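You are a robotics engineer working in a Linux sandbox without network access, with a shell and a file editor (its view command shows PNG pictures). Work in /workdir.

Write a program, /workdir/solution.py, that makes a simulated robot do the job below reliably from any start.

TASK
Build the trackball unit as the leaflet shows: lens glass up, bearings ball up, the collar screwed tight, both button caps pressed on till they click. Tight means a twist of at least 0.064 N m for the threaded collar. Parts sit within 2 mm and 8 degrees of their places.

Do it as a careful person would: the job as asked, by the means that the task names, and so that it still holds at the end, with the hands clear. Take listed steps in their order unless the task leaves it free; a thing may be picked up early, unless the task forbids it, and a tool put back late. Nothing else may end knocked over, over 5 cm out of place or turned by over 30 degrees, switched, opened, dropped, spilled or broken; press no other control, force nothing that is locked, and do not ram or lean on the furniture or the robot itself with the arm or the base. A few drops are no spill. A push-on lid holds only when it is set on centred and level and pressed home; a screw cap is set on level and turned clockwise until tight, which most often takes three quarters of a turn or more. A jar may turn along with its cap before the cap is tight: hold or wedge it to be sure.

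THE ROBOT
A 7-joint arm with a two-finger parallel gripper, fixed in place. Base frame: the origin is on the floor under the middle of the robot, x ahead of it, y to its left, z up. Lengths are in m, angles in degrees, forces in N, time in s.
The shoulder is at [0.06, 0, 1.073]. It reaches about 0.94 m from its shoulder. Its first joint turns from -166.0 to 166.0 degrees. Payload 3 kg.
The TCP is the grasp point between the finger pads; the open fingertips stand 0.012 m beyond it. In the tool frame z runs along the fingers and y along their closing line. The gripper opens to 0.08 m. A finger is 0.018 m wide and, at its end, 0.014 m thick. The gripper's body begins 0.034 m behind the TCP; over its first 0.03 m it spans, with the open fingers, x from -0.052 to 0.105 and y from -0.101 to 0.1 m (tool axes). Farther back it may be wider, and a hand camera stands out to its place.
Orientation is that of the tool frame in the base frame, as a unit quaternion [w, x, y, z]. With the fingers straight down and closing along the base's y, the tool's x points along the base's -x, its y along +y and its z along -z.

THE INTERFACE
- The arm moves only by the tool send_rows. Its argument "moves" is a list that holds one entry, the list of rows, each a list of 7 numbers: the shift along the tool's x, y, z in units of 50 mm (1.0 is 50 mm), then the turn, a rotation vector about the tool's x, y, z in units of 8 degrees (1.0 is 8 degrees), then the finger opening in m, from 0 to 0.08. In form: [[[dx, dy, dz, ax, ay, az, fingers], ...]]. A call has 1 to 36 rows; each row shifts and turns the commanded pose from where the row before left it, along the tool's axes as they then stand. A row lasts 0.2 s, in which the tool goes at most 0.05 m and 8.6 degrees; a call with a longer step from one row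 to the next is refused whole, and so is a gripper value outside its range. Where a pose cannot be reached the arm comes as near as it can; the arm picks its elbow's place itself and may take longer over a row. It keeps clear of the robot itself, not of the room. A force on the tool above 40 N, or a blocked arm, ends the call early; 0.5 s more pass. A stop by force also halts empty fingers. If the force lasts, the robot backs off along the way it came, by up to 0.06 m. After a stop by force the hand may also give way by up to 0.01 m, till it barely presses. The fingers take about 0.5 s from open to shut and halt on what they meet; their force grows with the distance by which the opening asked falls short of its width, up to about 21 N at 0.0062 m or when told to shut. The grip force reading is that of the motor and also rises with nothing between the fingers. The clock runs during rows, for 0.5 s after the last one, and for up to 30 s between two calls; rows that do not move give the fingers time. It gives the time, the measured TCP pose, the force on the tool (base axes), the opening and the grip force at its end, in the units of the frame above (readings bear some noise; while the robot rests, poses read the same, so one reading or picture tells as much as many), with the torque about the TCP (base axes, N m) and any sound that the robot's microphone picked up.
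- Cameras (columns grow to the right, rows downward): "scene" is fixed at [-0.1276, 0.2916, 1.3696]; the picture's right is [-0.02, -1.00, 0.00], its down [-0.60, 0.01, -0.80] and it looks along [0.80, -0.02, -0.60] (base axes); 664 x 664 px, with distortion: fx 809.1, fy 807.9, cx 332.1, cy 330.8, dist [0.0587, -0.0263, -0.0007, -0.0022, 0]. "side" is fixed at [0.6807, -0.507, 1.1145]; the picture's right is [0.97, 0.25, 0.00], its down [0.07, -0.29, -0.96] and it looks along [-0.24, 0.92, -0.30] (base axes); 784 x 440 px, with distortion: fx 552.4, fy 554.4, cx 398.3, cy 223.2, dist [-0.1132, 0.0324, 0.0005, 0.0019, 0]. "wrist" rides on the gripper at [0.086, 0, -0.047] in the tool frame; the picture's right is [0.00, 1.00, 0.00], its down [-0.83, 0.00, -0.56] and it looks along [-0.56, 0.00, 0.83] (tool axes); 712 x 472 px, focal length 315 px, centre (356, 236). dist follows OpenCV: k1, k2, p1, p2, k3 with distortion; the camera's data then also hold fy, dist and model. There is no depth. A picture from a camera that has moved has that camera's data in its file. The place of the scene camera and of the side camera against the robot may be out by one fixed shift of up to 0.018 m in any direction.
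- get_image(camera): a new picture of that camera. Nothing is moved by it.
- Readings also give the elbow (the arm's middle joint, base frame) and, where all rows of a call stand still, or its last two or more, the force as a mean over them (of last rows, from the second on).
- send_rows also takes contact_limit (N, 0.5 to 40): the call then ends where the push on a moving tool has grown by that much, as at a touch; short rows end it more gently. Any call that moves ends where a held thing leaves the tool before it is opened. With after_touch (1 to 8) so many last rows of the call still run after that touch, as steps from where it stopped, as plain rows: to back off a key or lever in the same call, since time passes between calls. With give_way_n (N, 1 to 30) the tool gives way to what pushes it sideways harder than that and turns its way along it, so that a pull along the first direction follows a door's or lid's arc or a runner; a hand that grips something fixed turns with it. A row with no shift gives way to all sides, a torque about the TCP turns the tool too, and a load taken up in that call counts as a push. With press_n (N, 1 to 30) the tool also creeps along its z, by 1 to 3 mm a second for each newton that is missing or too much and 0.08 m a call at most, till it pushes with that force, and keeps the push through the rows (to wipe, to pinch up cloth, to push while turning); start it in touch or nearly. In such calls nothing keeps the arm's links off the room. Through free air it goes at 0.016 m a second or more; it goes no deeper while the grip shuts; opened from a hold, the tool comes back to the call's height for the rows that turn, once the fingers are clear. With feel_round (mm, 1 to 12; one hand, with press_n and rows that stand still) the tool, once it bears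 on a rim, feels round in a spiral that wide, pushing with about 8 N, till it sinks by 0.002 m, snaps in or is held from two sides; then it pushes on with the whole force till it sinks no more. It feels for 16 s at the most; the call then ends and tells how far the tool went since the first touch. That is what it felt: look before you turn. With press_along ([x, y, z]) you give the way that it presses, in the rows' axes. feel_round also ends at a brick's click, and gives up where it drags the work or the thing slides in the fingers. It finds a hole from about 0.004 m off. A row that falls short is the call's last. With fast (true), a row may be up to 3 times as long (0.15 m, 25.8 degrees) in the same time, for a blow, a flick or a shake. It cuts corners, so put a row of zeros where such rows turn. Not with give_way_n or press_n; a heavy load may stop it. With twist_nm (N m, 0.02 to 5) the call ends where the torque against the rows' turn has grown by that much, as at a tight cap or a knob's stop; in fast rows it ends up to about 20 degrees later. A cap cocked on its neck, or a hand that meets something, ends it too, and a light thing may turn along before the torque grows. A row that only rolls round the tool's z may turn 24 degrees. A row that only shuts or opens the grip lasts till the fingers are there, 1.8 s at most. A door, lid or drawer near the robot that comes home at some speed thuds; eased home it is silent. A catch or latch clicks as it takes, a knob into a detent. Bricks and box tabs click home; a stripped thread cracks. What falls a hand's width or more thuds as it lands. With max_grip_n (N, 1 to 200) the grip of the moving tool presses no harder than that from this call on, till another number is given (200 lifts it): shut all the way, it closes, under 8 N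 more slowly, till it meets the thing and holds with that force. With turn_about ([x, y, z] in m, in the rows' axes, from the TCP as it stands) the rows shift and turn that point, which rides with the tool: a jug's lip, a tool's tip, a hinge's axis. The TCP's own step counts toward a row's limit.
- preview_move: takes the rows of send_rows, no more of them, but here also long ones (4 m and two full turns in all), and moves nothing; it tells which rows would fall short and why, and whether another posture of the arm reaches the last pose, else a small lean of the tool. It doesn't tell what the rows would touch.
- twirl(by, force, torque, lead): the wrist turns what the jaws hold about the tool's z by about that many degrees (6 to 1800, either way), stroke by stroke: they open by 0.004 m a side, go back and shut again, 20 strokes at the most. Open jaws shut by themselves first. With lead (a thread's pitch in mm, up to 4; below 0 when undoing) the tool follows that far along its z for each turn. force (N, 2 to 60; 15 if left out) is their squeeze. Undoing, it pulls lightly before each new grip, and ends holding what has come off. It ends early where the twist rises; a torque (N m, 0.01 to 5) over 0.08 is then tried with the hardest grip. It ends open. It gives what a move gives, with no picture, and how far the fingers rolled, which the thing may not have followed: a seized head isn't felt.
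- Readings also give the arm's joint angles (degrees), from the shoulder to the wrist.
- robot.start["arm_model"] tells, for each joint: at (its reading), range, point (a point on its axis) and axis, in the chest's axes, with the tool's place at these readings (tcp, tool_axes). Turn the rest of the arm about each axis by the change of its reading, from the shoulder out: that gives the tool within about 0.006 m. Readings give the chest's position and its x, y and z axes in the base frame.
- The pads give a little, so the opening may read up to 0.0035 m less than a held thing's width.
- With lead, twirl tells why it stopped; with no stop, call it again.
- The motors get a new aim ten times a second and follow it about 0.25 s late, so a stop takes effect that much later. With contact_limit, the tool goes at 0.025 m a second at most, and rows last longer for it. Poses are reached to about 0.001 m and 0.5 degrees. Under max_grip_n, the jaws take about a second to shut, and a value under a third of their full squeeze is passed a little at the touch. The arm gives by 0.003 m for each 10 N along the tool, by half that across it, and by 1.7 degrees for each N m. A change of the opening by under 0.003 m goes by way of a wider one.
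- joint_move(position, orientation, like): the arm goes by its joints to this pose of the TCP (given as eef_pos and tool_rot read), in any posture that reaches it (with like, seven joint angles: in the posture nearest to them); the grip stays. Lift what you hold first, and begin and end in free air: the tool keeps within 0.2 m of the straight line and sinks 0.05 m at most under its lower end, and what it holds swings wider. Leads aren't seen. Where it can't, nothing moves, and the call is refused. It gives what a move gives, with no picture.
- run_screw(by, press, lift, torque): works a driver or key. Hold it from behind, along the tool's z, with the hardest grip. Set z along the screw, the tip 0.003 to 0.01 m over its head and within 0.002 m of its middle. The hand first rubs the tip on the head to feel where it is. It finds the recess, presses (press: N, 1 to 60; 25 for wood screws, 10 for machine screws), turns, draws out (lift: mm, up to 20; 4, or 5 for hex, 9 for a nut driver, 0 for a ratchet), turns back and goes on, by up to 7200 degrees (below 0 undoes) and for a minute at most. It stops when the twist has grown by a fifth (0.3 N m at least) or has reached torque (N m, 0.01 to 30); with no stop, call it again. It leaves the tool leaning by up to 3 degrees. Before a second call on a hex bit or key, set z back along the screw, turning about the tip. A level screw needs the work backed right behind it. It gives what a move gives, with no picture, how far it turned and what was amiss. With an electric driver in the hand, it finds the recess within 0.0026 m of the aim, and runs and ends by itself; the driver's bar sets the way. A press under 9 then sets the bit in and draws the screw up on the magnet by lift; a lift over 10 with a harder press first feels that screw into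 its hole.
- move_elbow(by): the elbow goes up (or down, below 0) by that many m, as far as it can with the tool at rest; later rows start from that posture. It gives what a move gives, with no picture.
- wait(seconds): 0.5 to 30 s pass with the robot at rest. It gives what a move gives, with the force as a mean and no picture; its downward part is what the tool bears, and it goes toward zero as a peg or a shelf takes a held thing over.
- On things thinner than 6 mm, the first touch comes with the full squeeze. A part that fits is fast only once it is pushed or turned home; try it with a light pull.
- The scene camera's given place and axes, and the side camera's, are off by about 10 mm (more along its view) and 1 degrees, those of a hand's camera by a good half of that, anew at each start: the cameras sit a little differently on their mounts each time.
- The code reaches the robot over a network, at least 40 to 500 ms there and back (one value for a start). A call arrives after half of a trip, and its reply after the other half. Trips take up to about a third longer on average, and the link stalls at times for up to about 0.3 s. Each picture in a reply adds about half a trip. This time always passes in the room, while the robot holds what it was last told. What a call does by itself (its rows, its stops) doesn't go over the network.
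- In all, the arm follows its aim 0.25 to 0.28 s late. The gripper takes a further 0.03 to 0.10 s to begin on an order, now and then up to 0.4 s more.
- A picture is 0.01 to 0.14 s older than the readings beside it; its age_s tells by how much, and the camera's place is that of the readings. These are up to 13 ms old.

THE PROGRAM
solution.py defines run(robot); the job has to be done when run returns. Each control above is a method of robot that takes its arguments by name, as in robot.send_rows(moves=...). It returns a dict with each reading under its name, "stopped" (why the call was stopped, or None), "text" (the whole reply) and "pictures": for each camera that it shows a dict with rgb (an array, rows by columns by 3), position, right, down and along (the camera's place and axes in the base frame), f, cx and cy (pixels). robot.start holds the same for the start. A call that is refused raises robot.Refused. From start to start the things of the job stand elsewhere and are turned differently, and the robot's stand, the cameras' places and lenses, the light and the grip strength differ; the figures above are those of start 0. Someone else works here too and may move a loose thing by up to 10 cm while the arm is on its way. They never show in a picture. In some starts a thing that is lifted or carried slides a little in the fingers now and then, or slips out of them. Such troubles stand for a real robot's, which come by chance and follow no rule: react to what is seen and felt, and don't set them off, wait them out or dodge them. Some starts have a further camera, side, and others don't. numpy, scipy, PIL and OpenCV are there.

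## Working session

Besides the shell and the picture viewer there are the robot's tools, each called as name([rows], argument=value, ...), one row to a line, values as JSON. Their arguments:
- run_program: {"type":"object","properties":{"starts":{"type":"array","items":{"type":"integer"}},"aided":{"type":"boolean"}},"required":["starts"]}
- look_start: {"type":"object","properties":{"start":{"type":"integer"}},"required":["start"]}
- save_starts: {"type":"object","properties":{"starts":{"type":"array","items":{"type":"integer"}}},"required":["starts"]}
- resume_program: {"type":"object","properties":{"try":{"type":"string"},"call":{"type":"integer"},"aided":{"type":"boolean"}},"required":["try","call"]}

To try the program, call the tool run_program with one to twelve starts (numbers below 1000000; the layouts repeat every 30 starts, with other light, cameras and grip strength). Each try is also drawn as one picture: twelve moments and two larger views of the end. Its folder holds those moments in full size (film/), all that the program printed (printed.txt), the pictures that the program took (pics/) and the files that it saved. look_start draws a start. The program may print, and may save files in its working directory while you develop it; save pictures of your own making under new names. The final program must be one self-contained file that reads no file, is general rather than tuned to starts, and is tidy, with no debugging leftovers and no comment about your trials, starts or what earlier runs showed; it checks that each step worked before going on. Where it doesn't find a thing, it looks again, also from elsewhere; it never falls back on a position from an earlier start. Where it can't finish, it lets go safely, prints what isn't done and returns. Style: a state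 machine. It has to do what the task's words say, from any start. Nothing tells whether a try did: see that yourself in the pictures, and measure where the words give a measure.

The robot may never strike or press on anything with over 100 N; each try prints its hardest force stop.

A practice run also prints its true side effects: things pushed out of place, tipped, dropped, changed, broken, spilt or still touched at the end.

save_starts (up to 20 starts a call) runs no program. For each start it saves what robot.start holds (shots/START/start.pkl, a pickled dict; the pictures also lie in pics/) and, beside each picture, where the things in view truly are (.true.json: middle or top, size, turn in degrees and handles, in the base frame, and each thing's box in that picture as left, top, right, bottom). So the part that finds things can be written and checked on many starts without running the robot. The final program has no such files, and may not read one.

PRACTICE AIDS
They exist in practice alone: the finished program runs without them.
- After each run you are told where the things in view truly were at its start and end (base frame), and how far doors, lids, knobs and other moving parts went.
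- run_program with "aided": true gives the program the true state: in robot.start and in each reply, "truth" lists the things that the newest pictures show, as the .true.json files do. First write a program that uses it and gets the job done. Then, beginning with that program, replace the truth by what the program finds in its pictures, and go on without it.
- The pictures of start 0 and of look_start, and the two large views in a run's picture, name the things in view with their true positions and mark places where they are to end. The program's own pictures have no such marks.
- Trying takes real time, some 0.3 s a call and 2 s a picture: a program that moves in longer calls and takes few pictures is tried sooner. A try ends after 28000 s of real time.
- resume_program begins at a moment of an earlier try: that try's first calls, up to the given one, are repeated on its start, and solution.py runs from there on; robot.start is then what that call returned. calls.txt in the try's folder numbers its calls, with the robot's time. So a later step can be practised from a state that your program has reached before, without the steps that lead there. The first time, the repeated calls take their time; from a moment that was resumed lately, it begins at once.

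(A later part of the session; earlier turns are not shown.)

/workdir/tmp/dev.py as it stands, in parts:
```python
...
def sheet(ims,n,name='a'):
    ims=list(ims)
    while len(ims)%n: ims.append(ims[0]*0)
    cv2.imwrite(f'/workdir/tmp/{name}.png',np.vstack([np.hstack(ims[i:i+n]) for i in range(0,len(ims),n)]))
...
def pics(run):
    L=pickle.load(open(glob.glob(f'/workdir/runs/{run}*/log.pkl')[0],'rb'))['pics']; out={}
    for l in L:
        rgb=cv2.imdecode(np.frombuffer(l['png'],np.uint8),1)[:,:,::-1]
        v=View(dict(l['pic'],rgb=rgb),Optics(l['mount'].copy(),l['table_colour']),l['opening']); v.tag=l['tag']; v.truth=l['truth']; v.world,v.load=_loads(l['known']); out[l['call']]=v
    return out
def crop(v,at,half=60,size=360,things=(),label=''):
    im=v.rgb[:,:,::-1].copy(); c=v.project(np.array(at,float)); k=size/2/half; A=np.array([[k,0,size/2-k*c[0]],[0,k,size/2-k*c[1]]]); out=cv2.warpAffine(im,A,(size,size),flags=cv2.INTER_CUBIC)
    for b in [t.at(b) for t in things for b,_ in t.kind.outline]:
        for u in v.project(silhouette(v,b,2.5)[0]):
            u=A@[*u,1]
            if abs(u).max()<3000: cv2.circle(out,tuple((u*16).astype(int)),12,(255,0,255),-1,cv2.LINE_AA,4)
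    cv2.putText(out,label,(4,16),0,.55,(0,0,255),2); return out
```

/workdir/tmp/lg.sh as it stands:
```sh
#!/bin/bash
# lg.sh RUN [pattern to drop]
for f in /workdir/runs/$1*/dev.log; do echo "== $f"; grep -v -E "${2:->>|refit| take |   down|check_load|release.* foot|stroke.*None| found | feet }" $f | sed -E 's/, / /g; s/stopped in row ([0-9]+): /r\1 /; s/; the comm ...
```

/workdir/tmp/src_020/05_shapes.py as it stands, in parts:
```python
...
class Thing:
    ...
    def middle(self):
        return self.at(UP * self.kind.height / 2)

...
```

View /workdir/tmp/a.png

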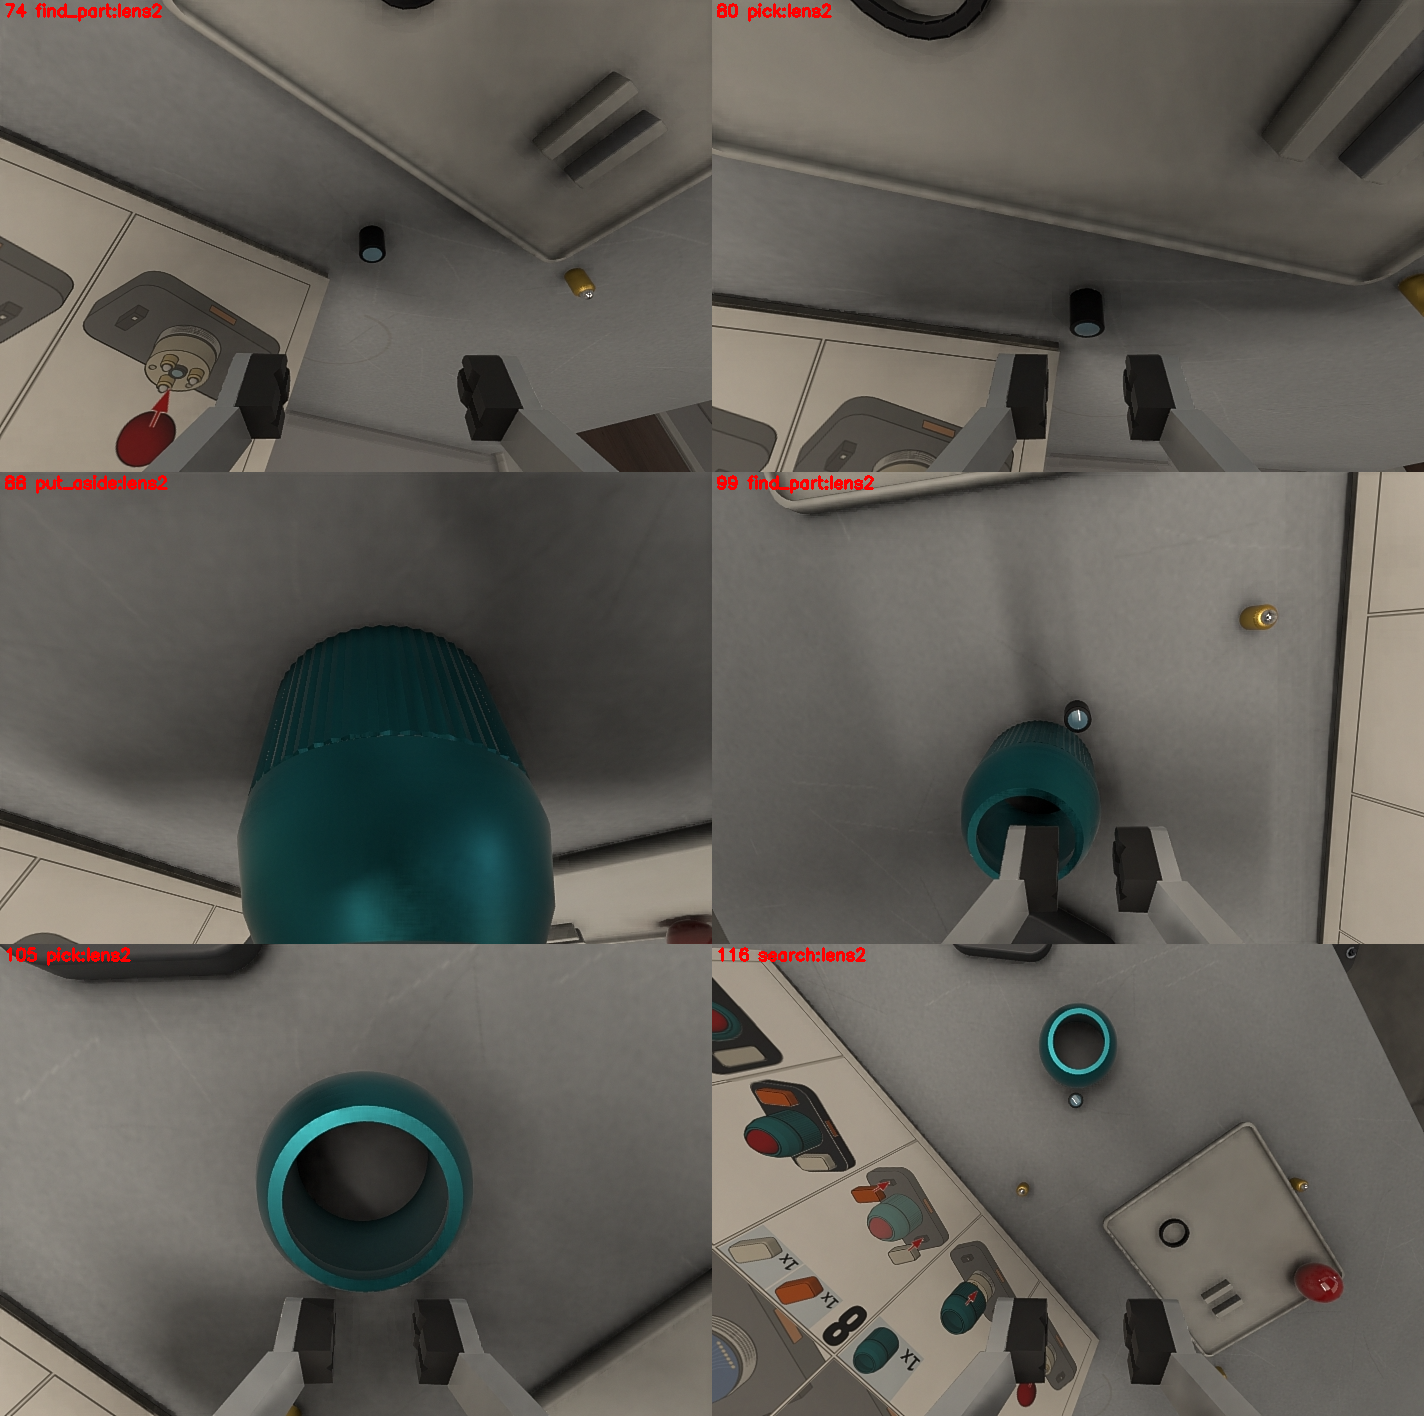

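```bash
cd /workdir && cat > tmp/tr.py <<'EOF'
# tr.py RUN name [c0 c1]: true place of a thing whenever it changes, with the believed one
exec(open('/workdir/tmp/dev.py').read())
P=pics(sys.argv[1]); c0,c1=map(int,sys.argv[3:5]) if sys.argv[3:] else (0,9999); last=None
for c,v in P.items():
    ts=[t for t in v.truth or [] if sys.argv[2] in t['name']]
    if not c0<=c<=c1 or not ts: continue
    s=str([([round(x*1000) for x in t['centre']],t['tilt'],t['yaw']) for t in ts])
    b=str([(t.middle.round().astype(int).tolist(),round(t.tilt)) for t in v.world.things if t.kind.name.split()[-1] in ts[0]['name']])
    if (s,b)!=last: print(c,v.tag,s,'| thinks',b,'held' if v.load else '')
    last=(s,b)
EOF
python3 tmp/tr.py 021_start66 collar; tmp/lg.sh 021_start69 'down| found | feet ' | tail -75 | cut -c1-110; python3 tmp/tr.py 021_start69 board
```

```text
3 survey:board0 [([421, 442, 766], 0, 5.0)] | thinks [] 
19 calibrate:board0 [([421, 442, 766], 0, 5.0)] | thinks [([421, 442, 766], 0)] 
27 find_part:board0 [([480, 512, 766], 0, 2.0)] | thinks [([421, 442, 766], 0)] 
88 put_aside:lens2 [([482, 503, 766], 0, 2.0)] | thinks [([421, 442, 766], 0)] held
99 find_part:lens2 [([482, 503, 766], 0, 2.0)] | thinks [([482, 504, 766], 0)] 
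105 pick:lens2 [([482, 503, 766], 0, 2.0)] | thinks [([482, 503, 766], 0)] 
114 search:lens2 [([482, 503, 766], 0, 2.0)] | thinks [([482, 504, 766], 0)] 
118 find_part:lens2 [([482, 503, 766], 0, 2.0)] | thinks [([482, 503, 766], 0)] 
55 board0 >> t=158.8 real=178 cpu=37
59 board0  refit board d [0.53 2.06 0.0] -8.45 s 0.26
59 board0 TROUBLE the board is not where it was
59 board0 >> t=170.7 real=183 cpu=37
60 board0 >> t=172.2 real=184 cpu=37
66 board0  refit foot d [-0.1 -0.09 0.0] -0.01 s 0.81
66 board0 foot [-0.1 -0.09 0.0] -0.01 0.81
66 board0  refit board d [-0.64 -0.13 -0.43] 0.16 s 0.40
66 board0  refit board d [-0.57 -0.11 -2.85] 0.33 s 0.39
66 board0  refit board d [-0.08 -0.48 -0.53] -0.07 s 0.16
66 board0  refit board d [0.18 0.21 -1.34] -0.04 s 0.13
66 board0 seen [0.46 0.47 -0.43] 2.21 0.16 0.40
66 board0 >> t=189.3 real=215 cpu=54
72 board0 >> t=218.8 real=234 cpu=56
76 board0  refit board d [0.05 2.22 0.0] -9.99 s 0.33
79 board0  take [-1.06 -0.0 12.18] [0.27 0.24] -135.10 s 0.33 w 43.30
79 board0 >> t=232.0 real=243 cpu=56
82 board0  load 0.12 0.19 [-4.57 -0.02 0.53] 1.47
82 board0  check_load [-1.06 -0.0 12.18] [0.27 0.24] -135.10 s 0.33 w 43.30
82 board0 TROUBLE the board is askew in the fingers
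82 board0 >> t=239.8 real=253 cpu=56
82 board0 >> t=239.8 real=253 cpu=56
85 board0  load 0.12 0.17 [-0.91 -0.01 -1.53] 2.38
85 board0  check_load [-1.06 -0.0 12.18] [0.27 0.24] -135.10 s 0.33 w 43.30
88 board0 >> t=256.7 real=269 cpu=57
94 board0  refit foot d [-0.31 -0.32 0.0] -0.51 s 0.88
94 board0 foot [-0.31 -0.32 0.0] -0.51 0.88
94 board0 >> t=270.2 real=281 cpu=60
94 board0 >> t=270.2 real=281 cpu=60
99 board0 >> t=286.4 real=292 cpu=61
104 board0  refit board d [0.19 -0.15 0.0] -0.06 s 0.88
107 board0 TROUBLE the fingers did not get the board
107 board0 >> t=305.6 real=304 cpu=62
108 board0 >> t=306.6 real=304 cpu=62
114 board0  refit foot d [0.26 -0.2 0.0] -0.00 s 0.82
114 board0 foot [0.26 -0.2 0.0] -0.00 0.82
114 board0 >> t=322.3 real=317 cpu=65
114 board0 >> t=322.3 real=317 cpu=65
118 board0 >> t=333.8 real=325 cpu=67
122 board0  refit board d [0.14 -0.1 0.0] -0.07 s 0.86
125 board0  take [1.33 0.0 12.08] [-0.25 -0.07] 29.92 s 0.86 w 43.10
125 board0 >> t=350.6 real=335 cpu=67
126 board0 TROUBLE r26 the held thing left the tool
126 board0 >> t=356.5 real=341 cpu=67
126 board0 >> t=356.5 real=341 cpu=67
129 board0  load 0.02 0.13 [0.24 0.01 -4.02] 5.19
129 board0 TROUBLE the board has left the fingers
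129 board0 >> t=363.9 real=346 cpu=68
130 board0 >> t=365.7 real=347 cpu=68
136 board0  refit foot d [-0.15 -0.12 0.0] -0.01 s 0.83
136 board0 foot [-0.15 -0.12 0.0] -0.01 0.83
136 board0  refit board d [-0.07 0.36 -0.14] 0.17 s 0.39
136 board0  refit board d [-0.04 0.4 -2.65] 0.16 s 0.39
136 board0  refit board d [-0.02 0.0 -0.04] 1.17 s 0.16
136 board0  refit board d [-0.09 0.13 -1.75] -1.04 s 0.12
136 board0 seen [0.26 -0.3 -0.15] 1.95 0.16 0.39
136 board0 >> t=379.2 real=377 cpu=84
142 board0 >> t=410.4 real=392 cpu=86
146 board0  refit board d [-0.27 0.92 0.0] -4.29 s 0.21
146 board0 TROUBLE the board is not where it was
146 board0 >> t=422.7 real=398 cpu=87
147 board0 >> t=424.2 real=398 cpu=87
153 board0  refit foot d [0.11 -0.01 0.0] 0.05 s 0.81
153 board0 foot [0.11 -0.01 0.0] 0.05 0.81
153 board0  refit board d [-0.63 0.26 -0.43] -0.32 s 0.39
153 board0  refit board d [-0.63 0.21 -2.9] -0.24 s 0.39
153 board0  refit board d [0.05 -0.04 -1.21] 0.40 s 0.16
153 board0  refit board d [0.07 -0.31 -0.41] 0.08 s 0.12
153 board0 seen [0.66 0.15 -0.43] 2.35 -0.32 0.39
153 board0 >> t=441.6 real=425 cpu=103
159 board0 >> t=469.8 real=441 cpu=105
163 board0  refit board d [-0.22 0.96 0.0] 2.55 s 0.21
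163 board0 TROUBLE the board is not where it was
163 board0 >> t=478.4 real=446 cpu=105
165 board0 END real=449
3 survey:board0 [([768, 270, 755], 0, -70.0)] | thinks [] 
19 calibrate:board0 [([768, 270, 755], 0, -70.0)] | thinks [([768, 270, 754], 0)] 
42 put_aside:board0 [([662, 98, 752], 25, 10.0)] | thinks [] held
51 find_part:board0 [([662, 98, 752], 25, 10.0)] | thinks [([662, 97, 750], 25)] 
59 pick:board0 [([662, 98, 752], 25, 10.0)] | thinks [([661, 96, 741], 0)] 
62 examine_foot:board0 [([662, 98, 752], 25, 10.0)] | thinks [] 
68 find_part:board0 [([662, 98, 752], 25, 10.0)] | thinks [([662, 97, 750], 25)] 
76 pick:board0 [([662, 98, 752], 25, 10.0)] | thinks [([661, 96, 741], 0)] 
82 insert:board0 [([641, 48, 792], 25, 153.0)] | thinks [] held
85 put_aside:board0 [([613, -175, 764], 25, -55.0)] | thinks [] held
90 examine_foot:board0 [([612, -175, 742], 0, -52.0)] | thinks [([612, -176, 741], 0)] 
104 pick:board0 [([612, -175, 742], 0, -52.0)] | thinks [([612, -175, 741], 0)] 
110 examine_foot:board0 [([614, -171, 742], 0, -52.0)] | thinks [] 
116 find_part:board0 [([614, -171, 742], 0, -52.0)] | thinks [([614, -171, 741], 0)] 
129 put_aside:board0 [([624, -7, 751], 24, -77.0)] | thinks [] held
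138 find_part:board0 [([624, -7, 751], 24, -77.0)] | thinks [([625, -7, 750], 24)] 
146 pick:board0 [([624, -7, 751], 24, -77.0)] | thinks [([626, -6, 741], 0)] 
149 examine_foot:board0 [([624, -7, 751], 24, -77.0)] | thinks [] 
155 find_part:board0 [([624, -7, 751], 24, -77.0)] | thinks [([625, -7, 750], 24)] 
163 pick:board0 [([624, -7, 751], 24, -77.0)] | thinks [([626, -6, 741], 0)] 
```

```bash
cd /workdir && grep -E "stopped|heard" runs/021_start69/calls.log | cut -c1-230; sed -n '/^10[3-8] /p;/^12[3-6] /p;/^7[7-9] /p' runs/021_start69/calls.log | cut -c1-170; tmp/lg.sh 021_start75 'down| found | feet |refit foot' | tail -52 | cut -c1-110; python3 tmp/tr.py 021_start75 'ball bearing' 170 999
```

```text
39 insert:board0 6 {'contact_limit': 6} 105.7 [641.7, 48.2, 791.9] [-0.1, -0.6, -0.3] [-0.02, -0.01, 0.0] 0.0251 0.0 ['mean force: [-0.24, -0.82, -0.44]', 'stopped in row 6: the held thing left the tool; the commanded pose is now 
78 pick:board0 3 {'contact_limit': 4} 230.6 [660.8, 96.9, 752.5] [-0.6, -0.8, 0.0] [-0.02, 0.0, -0.01] 0.0554 0.0 ["stopped in row 3: the force on the tool changed by as much as was asked; the commanded pose now lies on the row's 
86 put_aside:board0 6 {'contact_limit': 3} 254.0 [611.5, -175.3, 752.6] [-0.4, -0.2, 1.5] [-0.05, 0.02, 0.02] 0.0433 13.1 ["stopped in row 6: the force on the tool changed by as much as was asked; the commanded pose now lies on th
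107 pick:board0 1 {} 305.6 [611.5, -175.3, 753.8] [-0.8, 0.0, 3.9] [0.07, -0.03, 0.0] 0.0471 0.0 ['mean force: [-1.35, 0.3, 3.83]', 'stops so far: 1, the hardest at 40 N', 'stopped in row 1: the force on the tool passed its limit 
124 pick:board0 3 {'contact_limit': 4} 349.2 [612.4, -171.7, 752.5] [-0.2, -0.1, 1.6] [0.0, -0.01, 0.03] 0.056 0.0 ['stops so far: 1, the hardest at 40 N', "stopped in row 3: the force on the tool changed by as much as was asked; 
126 insert:board0 28 {} 356.5 [639.3, 30.1, 811.1] [0.6, 1.7, -0.8] [-0.11, -0.02, 0.0] 0.0202 0.1 ['stops so far: 1, the hardest at 40 N', 'stopped in row 26: the held thing left the tool; the commanded pose is now the measured o
77 pick:board0 2 {} 228.9 [660.1, 97.3, 759.0] [1.7, 2.3, -0.2] [0.03, 0.01, 0.1] 0.0554 0.0 []
78 pick:board0 3 {'contact_limit': 4} 230.6 [660.8, 96.9, 752.5] [-0.6, -0.8, 0.0] [-0.02, 0.0, -0.01] 0.0554 0.0 ["stopped in row 3: the force on the tool changed by as 
79 pick:board0 1 {} 232.0 [660.8, 96.8, 752.6] [0.2, 0.0, -0.1] [-0.02, 0.01, 0.01] 0.0433 13.3 ['mean force: [0.0, -0.16, 0.08]']
103 pick:board0 12 {'contact_limit': 6} 301.2 [611.0, -175.2, 764.2] [-0.6, 0.1, 0.0] [-0.02, -0.02, 0.03] 0.0562 0.1 ['mean force: [0.04, 0.26, 0.01]']
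105 pick:board0 1 {} 302.8 [611.0, -175.5, 759.4] [-0.7, 0.0, -0.5] [0.01, -0.01, 0.0] 0.0562 0.0 []
106 pick:board0 4 {'contact_limit': 4} 304.4 [611.6, -175.2, 752.4] [-2.0, -0.3, 1.5] [-0.08, 0.02, -0.02] 0.0565 0.1 []
107 pick:board0 1 {} 305.6 [611.5, -175.3, 753.8] [-0.8, 0.0, 3.9] [0.07, -0.03, 0.0] 0.0471 0.0 ['mean force: [-1.35, 0.3, 3.83]', 'stops so far: 1, the hardest at 40 N'
108 recover:board0 1 {} 306.6 [611.8, -174.7, 752.4] [-0.2, 1.4, -0.5] [-0.01, -0.01, 0.05] 0.055 0.0 ['mean force: [-0.27, -0.32, 1.14]', 'stops so far: 1, the hardest a
123 pick:board0 1 {} 347.4 [613.0, -171.8, 758.9] [0.3, 0.0, -0.1] [-0.01, -0.02, -0.03] 0.056 0.1 ['stops so far: 1, the hardest at 40 N']
124 pick:board0 3 {'contact_limit': 4} 349.2 [612.4, -171.7, 752.5] [-0.2, -0.1, 1.6] [0.0, -0.01, 0.03] 0.056 0.0 ['stops so far: 1, the hardest at 40 N', "stopped in ro
125 pick:board0 1 {} 350.6 [612.3, -171.8, 752.5] [0.5, 0.1, 0.1] [-0.01, 0.01, 0.02] 0.0431 14.0 ['mean force: [-0.03, -0.15, -0.08]', 'stops so far: 1, the hardest at 4
126 insert:board0 28 {} 356.5 [639.3, 30.1, 811.1] [0.6, 1.7, -0.8] [-0.11, -0.02, 0.0] 0.0202 0.1 ['stops so far: 1, the hardest at 40 N', 'stopped in row 26: the held t
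204 bearing5  refit bearing d [-0.15 -0.14 3.68] 0.04 s 0.12
204 bearing5  refit bearing d [-0.12 -0.08 0.28] 0.03 s 0.12
204 bearing5 seen [-0.13 0.04 -2.45] 0.56 0.01 0.33
204 bearing5 >> t=410.2 real=378 cpu=33
208 bearing5 >> t=420.4 real=385 cpu=34
212 bearing5 >> t=428.9 real=391 cpu=35
216 bearing5  refit bearing d [-0.09 0.05 0.0] -2.46 s 0.71
219 bearing5  take [2.19 -0.03 18.67] [-0.08 0.24] -89.81 s 0.71 w 8.70
219 bearing5 >> t=441.9 real=398 cpu=35
220 bearing5 TROUBLE r17 the held thing left the tool
220 bearing5 >> t=446.1 real=401 cpu=36
221 bearing5 >> t=447.2 real=402 cpu=36
227 bearing5 foot [-0.03 0.07 0.0] 0.01 0.94
227 bearing5 >> t=464.1 real=414 cpu=37
227 bearing5 >> t=464.1 real=414 cpu=37
233 bearing5 >> t=477.8 real=423 cpu=38
237 bearing5  refit bearing d [-1.07 0.6 0.0] 1.02 s 0.79
240 bearing5  take [-0.25 -0.16 14.63] [-40.31 1.14] -179.95 s 0.79 w 8.90
243 bearing5  load 0.47 0.89 [1.37 0.01 -0.76] 24.22
243 bearing5  check_load [2.12 -0.15 14.63] [-41.54 1.05] -179.83 s 0.89 w 8.80
246 bearing5 >> t=502.6 real=440 cpu=38
250 bearing5 >> t=510.7 real=446 cpu=39
254 bearing5  refit bearing d [-0.78 0.29 0.0] -1.26 s 0.76
257 bearing5  take [-0.29 0.19 14.54] [-40.46 -1.36] 179.77 s 0.76 w 9.10
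260 bearing5  load 0.55 0.73 [2.52 -0.0 -1.54] 27.73
260 bearing5  check_load [2.36 0.19 13.03] [-43.74 -1.37] 179.77 s 0.73 w 9.10
263 bearing5 >> t=537.2 real=464 cpu=40
267 bearing5 >> t=545.2 real=470 cpu=40
271 bearing5  refit bearing d [-0.68 0.09 0.0] -0.03 s 0.80
274 bearing5  take [-0.23 0.01 14.63] [-40.79 -0.07] 179.55 s 0.80 w 8.90
277 bearing5  load 0.66 0.89 [2.27 -0.0 -1.3] 21.17
277 bearing5  check_load [3.32 0.01 14.26] [-39.19 -0.05] 179.55 s 0.89 w 8.80
280 bearing5 >> t=571.6 real=487 cpu=41
284 bearing5 >> t=579.7 real=493 cpu=42
288 bearing5  refit bearing d [-0.54 0.4 0.0] -0.79 s 0.78
291 bearing5  take [0.39 0.12 15.64] [-40.49 -0.87] -179.73 s 0.78 w 8.20
294 bearing5  load 0.66 0.76 [0.29 -0.01 -0.26] 25.52
294 bearing5  check_load [0.62 0.12 15.69] [-40.55 -0.87] -179.73 s 0.66 w 8.20
297 bearing5 >> t=605.8 real=509 cpu=43
301 bearing5 >> t=613.8 real=515 cpu=43
305 bearing5  refit bearing d [-0.14 -0.15 0.0] -0.74 s 0.76
308 bearing5  take [0.67 0.09 14.72] [-40.65 -0.67] 179.97 s 0.76 w 8.50
311 bearing5  load 0.49 0.84 [0.2 -0.0 -0.25] 28.22
311 bearing5  check_load [1.05 0.09 14.48] [-43.76 -0.65] 179.94 s 0.84 w 8.50
314 bearing5 >> t=639.7 real=531 cpu=44
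318 bearing5 >> t=647.6 real=536 cpu=44
322 bearing5  refit bearing d [-0.52 0.3 0.0] -0.02 s 0.81
325 bearing5  take [0.37 -0.01 13.83] [-40.75 0.09] 179.96 s 0.81 w 9.40
328 bearing5  load 0.63 0.76 [0.94 -0.0 -0.72] 25.68
328 bearing5  check_load [0.34 -0.01 13.69] [-40.8 0.09] 179.96 s 0.63 w 9.40
331 bearing5 >> t=674.3 real=554 cpu=45
333 bearing5 END real=557
171 find_part:bearing5 [([586, 418, 782], 0, 63.0), ([564, 417, 782], 0, -72.0), ([538, 526, 745], 90, -136.0)] | thinks [([497, 356, 757], 0), ([538, 526, 745], 90), ([564, 416, 782], 0), ([586, 417, 782], 0)] 
175 pick:bearing5 [([586, 418, 782], 0, 63.0), ([564, 417, 782], 0, -72.0), ([538, 526, 745], 90, -136.0)] | thinks [([497, 356, 757], 0), ([535, 529, 745], 90), ([564, 416, 782], 0), ([586, 417, 782], 0)] 
181 pick:bearing5 [([586, 418, 782], 0, 63.0), ([564, 417, 782], 0, -72.0), ([273, 597, 759], 157, -122.0)] | thinks [([497, 356, 757], 0), ([564, 416, 782], 0), ([586, 417, 782], 0)] held
186 find_part:bearing5 [([586, 418, 782], 0, 63.0), ([564, 417, 782], 0, -72.0), ([255, 602, 745], 90, -109.0)] | thinks [([497, 356, 757], 0), ([272, 598, 748], 0), ([564, 416, 782], 0), ([586, 417, 782], 0)] 
192 pick:bearing5 [([586, 418, 782], 0, 63.0), ([564, 417, 782], 0, -72.0), ([255, 602, 745], 90, -109.0)] | thinks [([497, 356, 757], 0), ([251, 603, 745], 90), ([564, 416, 782], 0), ([586, 417, 782], 0)] 
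200 examine_foot:bearing5 [([586, 418, 782], 0, 63.0), ([564, 417, 782], 0, -72.0), ([255, 605, 748], 0, -67.0)] | thinks [([497, 356, 757], 0), ([564, 416, 782], 0), ([586, 417, 782], 0)] 
210 find_part:bearing5 [([586, 418, 782], 0, 63.0), ([564, 417, 782], 0, -72.0), ([255, 605, 748], 0, -67.0)] | thinks [([497, 356, 757], 0), ([255, 605, 748], 0), ([564, 416, 782], 0), ([586, 417, 782], 0)] 
223 examine_foot:bearing5 [([586, 418, 782], 0, 63.0), ([564, 417, 782], 0, -72.0), ([342, 557, 745], 90, -116.0)] | thinks [([497, 356, 757], 0), ([564, 416, 782], 0), ([586, 417, 782], 0)] 
229 find_part:bearing5 [([586, 418, 782], 0, 63.0), ([564, 417, 782], 0, -72.0), ([342, 557, 745], 90, -116.0)] | thinks [([497, 356, 757], 0), ([343, 556, 745], 90), ([564, 416, 782], 0), ([586, 417, 782], 0)] 
237 pick:bearing5 [([586, 418, 782], 0, 63.0), ([564, 417, 782], 0, -72.0), ([342, 557, 745], 90, -116.0)] | thinks [([497, 356, 757], 0), ([339, 558, 745], 90), ([564, 416, 782], 0), ([586, 417, 782], 0)] 
243 pick:bearing5 [([586, 418, 782], 0, 63.0), ([564, 417, 782], 0, -72.0), ([272, 599, 758], 159, -164.0)] | thinks [([497, 356, 757], 0), ([564, 416, 782], 0), ([586, 417, 782], 0)] held
248 find_part:bearing5 [([586, 418, 782], 0, 63.0), ([564, 417, 782], 0, -72.0), ([261, 604, 745], 90, -109.0)] | thinks [([497, 356, 757], 0), ([273, 599, 748], 0), ([564, 416, 782], 0), ([586, 417, 782], 0)] 
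254 pick:bearing5 [([586, 418, 782], 0, 63.0), ([564, 417, 782], 0, -72.0), ([261, 604, 745], 90, -109.0)] | thinks [([497, 356, 757], 0), ([257, 605, 745], 90), ([564, 416, 782], 0), ([586, 417, 782], 0)] 
260 pick:bearing5 [([586, 418, 782], 0, 63.0), ([564, 417, 782], 0, -72.0), ([273, 600, 760], 158, -163.0)] | thinks [([497, 356, 757], 0), ([564, 416, 782], 0), ([586, 417, 782], 0)] held
265 find_part:bearing5 [([586, 418, 782], 0, 63.0), ([564, 417, 782], 0, -72.0), ([255, 606, 745], 90, -109.0)] | thinks [([497, 356, 757], 0), ([274, 600, 748], 0), ([564, 416, 782], 0), ([586, 417, 782], 0)] 
271 pick:bearing5 [([586, 418, 782], 0, 63.0), ([564, 417, 782], 0, -72.0), ([255, 606, 745], 90, -109.0)] | thinks [([497, 356, 757], 0), ([252, 607, 745], 90), ([564, 416, 782], 0), ([586, 417, 782], 0)] 
277 pick:bearing5 [([586, 418, 782], 0, 63.0), ([564, 417, 782], 0, -72.0), ([254, 616, 757], 159, -162.0)] | thinks [([497, 356, 757], 0), ([564, 416, 782], 0), ([586, 417, 782], 0)] held
282 find_part:bearing5 [([586, 418, 782], 0, 63.0), ([564, 417, 782], 0, -72.0), ([241, 621, 745], 90, -107.0)] | thinks [([497, 356, 757], 0), ([257, 617, 748], 0), ([564, 416, 782], 0), ([586, 417, 782], 0)] 
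288 pick:bearing5 [([586, 418, 782], 0, 63.0), ([564, 417, 782], 0, -72.0), ([241, 621, 745], 90, -107.0)] | thinks [([497, 356, 757], 0), ([238, 622, 745], 90), ([564, 416, 782], 0), ([586, 417, 782], 0)] 
294 pick:bearing5 [([586, 418, 782], 0, 63.0), ([564, 417, 782], 0, -72.0), ([254, 617, 759], 157, -177.0)] | thinks [([497, 356, 757], 0), ([564, 416, 782], 0), ([586, 417, 782], 0)] held
299 find_part:bearing5 [([586, 418, 782], 0, 63.0), ([564, 417, 782], 0, -72.0), ([239, 619, 745], 90, -106.0)] | thinks [([497, 356, 757], 0), ([254, 617, 748], 0), ([564, 416, 782], 0), ([586, 417, 782], 0)] 
305 pick:bearing5 [([586, 418, 782], 0, 63.0), ([564, 417, 782], 0, -72.0), ([239, 619, 745], 90, -106.0)] | thinks [([497, 356, 757], 0), ([235, 620, 745], 90), ([564, 416, 782], 0), ([586, 417, 782], 0)] 
311 pick:bearing5 [([586, 418, 782], 0, 63.0), ([564, 417, 782], 0, -72.0), ([254, 617, 759], 156, 167.0)] | thinks [([497, 356, 757], 0), ([564, 416, 782], 0), ([586, 417, 782], 0)] held
316 find_part:bearing5 [([586, 418, 782], 0, 63.0), ([564, 417, 782], 0, -72.0), ([244, 620, 745], 90, -106.0)] | thinks [([497, 356, 757], 0), ([253, 617, 748], 0), ([564, 416, 782], 0), ([586, 417, 782], 0)] 
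322 pick:bearing5 [([586, 418, 782], 0, 63.0), ([564, 417, 782], 0, -72.0), ([244, 620, 745], 90, -106.0)] | thinks [([497, 356, 757], 0), ([240, 621, 745], 90), ([564, 416, 782], 0), ([586, 417, 782], 0)] 
328 pick:bearing5 [([586, 418, 782], 0, 63.0), ([564, 417, 782], 0, -72.0), ([256, 616, 761], 157, 170.0)] | thinks [([497, 356, 757], 0), ([564, 416, 782], 0), ([586, 417, 782], 0)] held
```

```bash
cd /workdir && cat > tmp/t10.py <<'EOF'
exec(open('/workdir/tmp/dev.py').read())
P=pics('021_start75'); ims=[]
for c,v in P.items():
    if v.tag.startswith('find_part:bearing5') and c<290 or c in (175,237):
        t=[t for t in v.truth if 'ball bearing' in t['name'] and t['tilt']>80]
        if t: ims.append(crop(v,np.array(t[0]['centre'])*1000,30,200,label=f'{c}'))
sheet(ims[:18],6)
print(t)
EOF
python3 tmp/t10.py
```

```text
[{'name': 'ball bearing unit', 'centre': [0.241, 0.621, 0.745], 'size': [0.01, 0.01, 0.016], 'yaw': -107.0, 'tilt': 90, 'foot_top_z': [0.738, 0.752]}]
```

View /workdir/tmp/a.png

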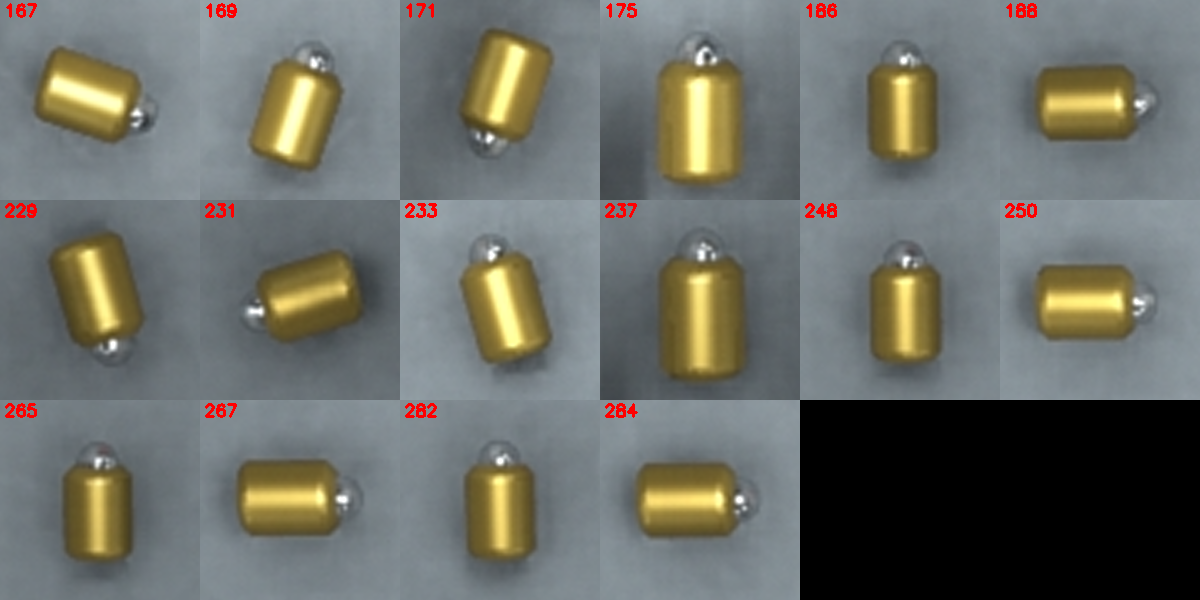

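```bash
cd /workdir && tmp/lg.sh 021_start72 'down| found | feet |>>|check_load' | grep -B4 -A8 TROUBLE | cut -c1-110; tmp/lg.sh 021_start74 'down| found | feet |>>|refit|release.* foot|stroke' | cut -c1-100 | sed -n 1,130p
```

```text
51 board0  refit board d [0.04 0.19 0.0] -0.02 s 0.86
54 board0  take [-1.94 -0.0 8.94] [0.01 0.16] 105.09 s 0.86 w 43.10
57 board0  load 0.89 0.89 [-0.01 0.02 0.0] 0.21
57 board0  refit foot d [-0.0 -0.24 0.0] -0.23 s 0.29
57 board0 TROUBLE the foot is not where it was
60 board0  load 0.98 0.98 [-0.0 0.01 0.0] 0.26
69 board0  refit foot d [0.13 -0.1 0.0] 0.13 s 0.54
69 board0  refit foot d [0.56 4.12 0.0] -1.08 s 0.16
69 board0  refit foot d [1.43 3.0 0.0] -1.02 s 0.11
69 board0  refit foot d [1.15 3.5 0.0] 0.67 s 0.16
69 board0  refit foot d [3.24 -1.11 0.0] 3.10 s 0.24
69 board0  refit foot d [5.59 -0.54 0.0] -1.65 s 0.39
69 board0  refit foot d [4.81 -0.95 0.0] -4.68 s 0.30
== /workdir/runs/021_start74/dev.log
32 board0  take [5.81 0.09 28.95] [-10.03 -0.29] 0.25 s 0.69 w 45.40
41 board0 foot [2.2 -1.04 0.0] 7.88 0.51
52 board0  take [0.72 -0.0 9.53] [0.25 0.05] 29.97 s 0.84 w 43.00
55 board0  load 0.86 0.87 [-0.33 0.03 0.22] 0.62
55 board0  check_load [0.55 0.02 9.29] [0.64 0.05] 30.19 s 0.86 w 43.00
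59 board0 peck False [-0.67 0.05 1.56] [4.89 -0.11 -5.13]
66 board0 peck True [0.06 -0.26 7.66] [1.87 -2.72 -0.58]
69 board0 seen [-0.04 0.3 0.48] 0.40 -0.07 0.87
80 carrier1  take [0.91 -0.01 15.73] [0.24 0.08] 15.04 s 0.88 w 44.10
83 carrier1  load 0.85 0.86 [-0.02 0.02 -0.0] 0.06
83 carrier1  check_load [1.09 0.02 15.95] [0.19 0.08] 14.91 s 0.85 w 44.10
92 carrier1 peck True [0.25 0.28 9.62] [1.4 -0.2 -0.8]
95 carrier1 seen [0.32 -0.12 0.85] 0.01 -0.23 0.94
106 lens2  take [0.22 -0.02 17.22] [-0.09 0.13] 156.52 s 0.93 w 10.40
109 lens2  load 0.86 0.95 [-0.93 0.01 0.56] 0.26
109 lens2  check_load [-1.02 -0.01 17.89] [-0.12 0.13] 156.52 s 0.95 w 11.30
113 lens2 peck False [0.46 0.12 0.96] [0.34 0.1 -2.37]
118 lens2 peck False [-0.15 0.36 0.6] [0.64 0.2 -1.53]
121 lens2 peck False [0.22 -0.04 0.0] [1.01 0.24 -2.56]
127 lens2 peck False [-0.59 -1.05 -0.7] [-0.35 -0.27 -1.55]
137 lens2 peck True [1.43 -0.24 4.69] [0.17 0.1 0.14]
140 lens2 seen [0.02 0.01 0.54] 0.29 0.06 0.90
151 bearing3  take [-2.79 -0.01 16.02] [0.1 0.06] -118.12 s 0.90 w 9.40
154 bearing3  load 0.89 0.90 [-1.29 -0.0 1.07] 1.23
154 bearing3  check_load [-2.83 -0.01 16.02] [0.13 0.06] -118.12 s 0.89 w 9.40
160 bearing3 peck True [0.65 0.57 3.81] [-1.16 -2.39 0.02]
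163 bearing3 seen [-0.08 -0.02 -0.01] 0.24 0.02 0.76
174 bearing4  take [-4.79 0.05 16.27] [19.54 -0.35] -19.93 s 0.83 w 9.20
175 bearing4 TROUBLE r8 the held thing left the tool
182 bearing4 foot [-0.37 -1.11 0.0] -0.04 0.52
193 bearing4  take [-3.88 -0.03 14.69] [19.7 0.19] -14.77 s 0.76 w 9.30
196 bearing4  load 0.96 0.99 [2.63 0.01 -2.16] 2.63
196 bearing4  check_load [-3.36 -0.02 15.13] [19.81 0.19] -14.79 s 0.96 w 9.30
211 bearing4  take [-2.64 0.01 17.84] [-0.24 -0.09] 160.69 s 0.91 w 8.90
214 bearing4  load 0.66 0.86 [0.9 0.0 -0.57] 1.57
214 bearing4  check_load [-1.82 0.02 17.17] [-2.0 -0.09] 160.66 s 0.86 w 8.90
220 bearing4 peck False [0.17 -0.21 0.36] [0.52 0.38 -1.43]
224 bearing4 peck False [0.83 -0.11 1.69] [1.71 0.16 -1.73]
228 bearing4 peck False [0.35 0.15 -0.63] [2.61 -0.46 -1.61]
231 bearing4 peck False [0.13 -0.06 0.67] [-0.87 0.01 -1.66]
235 bearing4 peck False [0.76 0.44 0.01] [0.2 -1.74 -2.27]
242 bearing4 peck False [0.19 0.25 -0.0] [2.27 -0.92 -2.39]
245 bearing4  load 0.48 0.83 [1.56 0.0 -0.46] 8.70
245 bearing4  check_load [3.09 0.02 14.77] [-10.66 -0.09] 160.31 s 0.83 w 8.80
248 bearing4 peck False [0.83 0.01 0.01] [0.42 -0.56 -3.19]
252 bearing4 peck False [-0.17 0.23 -0.13] [2.61 -1.1 -2.22]
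257 bearing4 peck False [0.32 0.12 0.51] [-0.51 -0.56 -2.86]
261 bearing4 peck False [-0.4 0.45 -0.79] [2.0 -2.42 -1.98]
267 bearing4 peck False [-0.5 -0.27 1.29] [-0.03 -0.12 -1.88]
273 bearing4 peck False [0.09 0.25 0.3] [1.31 0.3 -3.49]
276 bearing4  load 0.84 0.91 [-0.86 0.0 0.86] 2.47
276 bearing4  check_load [4.47 0.02 13.41] [-10.68 -0.09] 160.30 s 0.84 w 8.80
281 bearing4 peck False [0.51 -0.03 -0.52] [1.89 -1.28 -3.52]
286 bearing4 peck False [0.61 0.06 0.18] [0.83 -0.68 -1.76]
290 bearing4 peck False [0.14 0.08 -0.35] [1.89 -1.82 -3.5]
294 bearing4 peck False [0.31 -0.43 0.57] [-1.34 0.09 -4.18]
299 bearing4 peck False [-0.51 -0.0 -1.26] [2.08 1.14 -5.26]
307 bearing4 peck False [0.36 -0.05 1.3] [0.12 0.2 -1.94]
310 bearing4  load 0.72 0.85 [-2.12 -0.0 1.67] 3.30
310 bearing4  check_load [4.09 0.02 12.8] [-10.72 -0.09] 160.30 s 0.72 w 8.90
315 bearing4 peck False [0.59 -0.07 -0.31] [2.18 1.06 -5.08]
320 bearing4 peck False [0.13 0.13 -0.07] [2.43 -0.97 -4.27]
326 bearing4 peck False [0.31 -0.27 0.24] [-2.07 -0.96 -5.14]
332 bearing4 peck False [0.08 0.04 -0.14] [4.57 -0.05 -5.72]
338 bearing4 peck False [-0.9 -0.44 -0.98] [3.99 1.29 -5.0]
343 bearing4 peck False [0.14 -0.39 0.89] [-0.15 0.59 -1.71]
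345 bearing4 TROUBLE the bearing does not go in
348 bearing4  load 0.34 0.66 [0.23 0.0 -0.11] 22.96
348 bearing4  check_load [3.55 0.02 12.69] [12.32 -0.09] 160.17 s 0.66 w 9.00
357 bearing4 foot [-0.31 0.05 0.0] -0.01 0.53
370 bearing4  take [-1.08 -0.05 16.42] [0.11 0.34] -6.10 s 0.92 w 9.20
373 bearing4  load 0.81 0.95 [0.83 0.01 -0.45] 1.31
373 bearing4  check_load [-1.14 -0.05 16.2] [-0.06 0.34] -6.10 s 0.81 w 9.20
381 bearing4 peck True [0.88 -0.53 3.68] [-0.42 0.22 0.0]
384 bearing4 seen [0.19 -0.37 0.05] 0.65 -0.03 0.68
397 bearing5  take [-5.05 -0.0 13.89] [53.2 0.03] 0.31 s 0.74 w 8.70
400 bearing5  load 0.52 0.91 [1.38 -0.03 -0.35] 19.31
400 bearing5  check_load [-3.67 -0.03 13.56] [51.75 0.18] 0.43 s 0.91 w 8.70
414 bearing5  take [8.5 -0.1 8.04] [-57.3 0.69] -117.06 s 0.58 w 9.10
417 bearing5  load 0.54 0.73 [1.82 0.02 -1.03] 89.50
417 bearing5  check_load [10.29 -0.08 6.9] [-57.29 0.61] -153.65 s 0.73 w 9.10
433 bearing5  take [-5.87 0.0 13.1] [53.08 -0.02] 0.54 s 0.75 w 9.00
436 bearing5  load 0.55 0.88 [0.24 0.02 0.42] 19.66
436 bearing5  check_load [-5.68 0.02 13.48] [51.84 -0.11] 0.39 s 0.88 w 9.00
450 bearing5  take [8.95 -0.17 8.79] [-57.29 1.25] 159.08 s 0.56 w 9.00
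453 bearing5  load 0.46 0.52 [-2.38 -0.02 0.25] 97.25
453 bearing5  check_load [9.12 -0.17 8.93] [-57.29 1.25] 159.16 s 0.46 w 9.00
469 bearing5  take [-0.82 -0.14 14.22] [-40.46 1.02] 179.93 s 0.66 w 8.70
472 bearing5  load 0.35 0.92 [2.22 -0.01 -1.37] 25.71
472 bearing5  check_load [1.32 -0.15 12.66] [-42.32 1.05] 179.87 s 0.92 w 8.70
486 bearing5  take [-2.66 0.02 18.01] [0.3 -0.17] 119.90 s 0.92 w 8.70
489 bearing5  load 0.92 0.92 [-0.01 -0.0 -0.07] 0.52
489 bearing5  check_load [-2.77 0.02 17.95] [0.32 -0.17] 119.90 s 0.92 w 8.70
494 bearing5 peck True [0.18 0.06 4.44] [-0.1 -0.07 -0.27]
497 bearing5 seen [-0.16 -0.26 0.69] 0.62 0.02 0.76
508 ball6  take [1.08 -0.08 20.58] [-0.19 0.27] 161.92 s 0.58 w 32.70
511 ball6  load 0.66 0.67 [0.31 0.02 -0.02] 0.78
511 ball6  check_load [1.27 -0.07 20.63] [-0.21 0.27] 161.92 s 0.66 w 32.70
520 ball6 peck True [0.03 0.13 3.81] [0.43 -0.44 -1.93]
523 ball6 seen [-0.15 -0.25 0.88] 0.24 -0.17 0.58
533 collar7  take [-1.29 -0.05 35.32] [0.23 0.11] -178.97 s 0.70 w 52.90
536 collar7  load 0.70 0.71 [-0.27 0.04 0.1] 0.90
536 collar7  check_load [-1.46 -0.04 35.47] [0.36 0.11] -178.95 s 0.70 w 52.70
545 collar7 peck True [0.96 -0.15 18.66] [-0.29 1.61 4.7]
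579 collar7 twists [0.07 0.12 0.09 0.1 0.1 0.07 0.12 0.24]
582 collar7 seen [-0.03 0.07 0.91] 0.48 -0.10 0.67
593 orange cap8  take [-0.92 -0.02 17.73] [-0.04 0.16] -0.00 s 0.76 w 39.30
595 orange cap8  load 0.98 0.99 [0.31 -0.01 -0.19] 0.92
595 orange cap8  check_load [-0.71 -0.02 18.03] [-0.46 0.16] 0.29 s 0.98 w 39.30
601 orange cap8 lowered 0.71 [-0.2 -0.13 0.7]
602 orange cap8 press True 6.69 [1.15 -0.12 6.69] 
605 orange cap8 seen [0.7 0.2 -0.09] 0.47 0.03 0.87
616 white cap9  take [-5.47 -0.01 16.02] [19.61 0.09] -89.97 s 0.64 w 18.90
619 white cap9  load 0.74 0.79 [-0.75 -0.0 0.45] 2.27
619 white cap9  check_load [-5.23 -0.01 16.17] [20.4 0.09] -89.99 s 0.74 w 18.90
634 white cap9  take [-0.63 0.01 16.52] [0.22 -0.13] -0.00 s 0.63 w 39.20
635 white cap9 TROUBLE r17 the held thing left the tool
642 white cap9 foot [-2.07 0.57 0.0] 0.05 0.55
653 white cap9  take [-0.08 -0.02 17.63] [-0.01 0.16] -0.00 s 0.59 w 39.10
655 white cap9  load 0.68 0.71 [0.08 -0.0 0.01] 1.69
655 white cap9  check_load [0.23 -0.02 18.67] [-0.98 0.16] 0.31 s 0.68 w 38.80
657 white cap9 lowered 0.65 [0.08 -0.42 0.65]
658 white cap9 press True 6.35 [1.95 -0.22 6.32] 
661 white cap9 seen [-0.0 -0.3 1.45] 1.50 0.36 0.74
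667 white cap9 foot [-0.17 0.59 0.0] -0.41 0.49
667 white cap9 seen [0.24 -0.12 0.48] 3.25 0.77 0.77
668 end10 END real=1265
```

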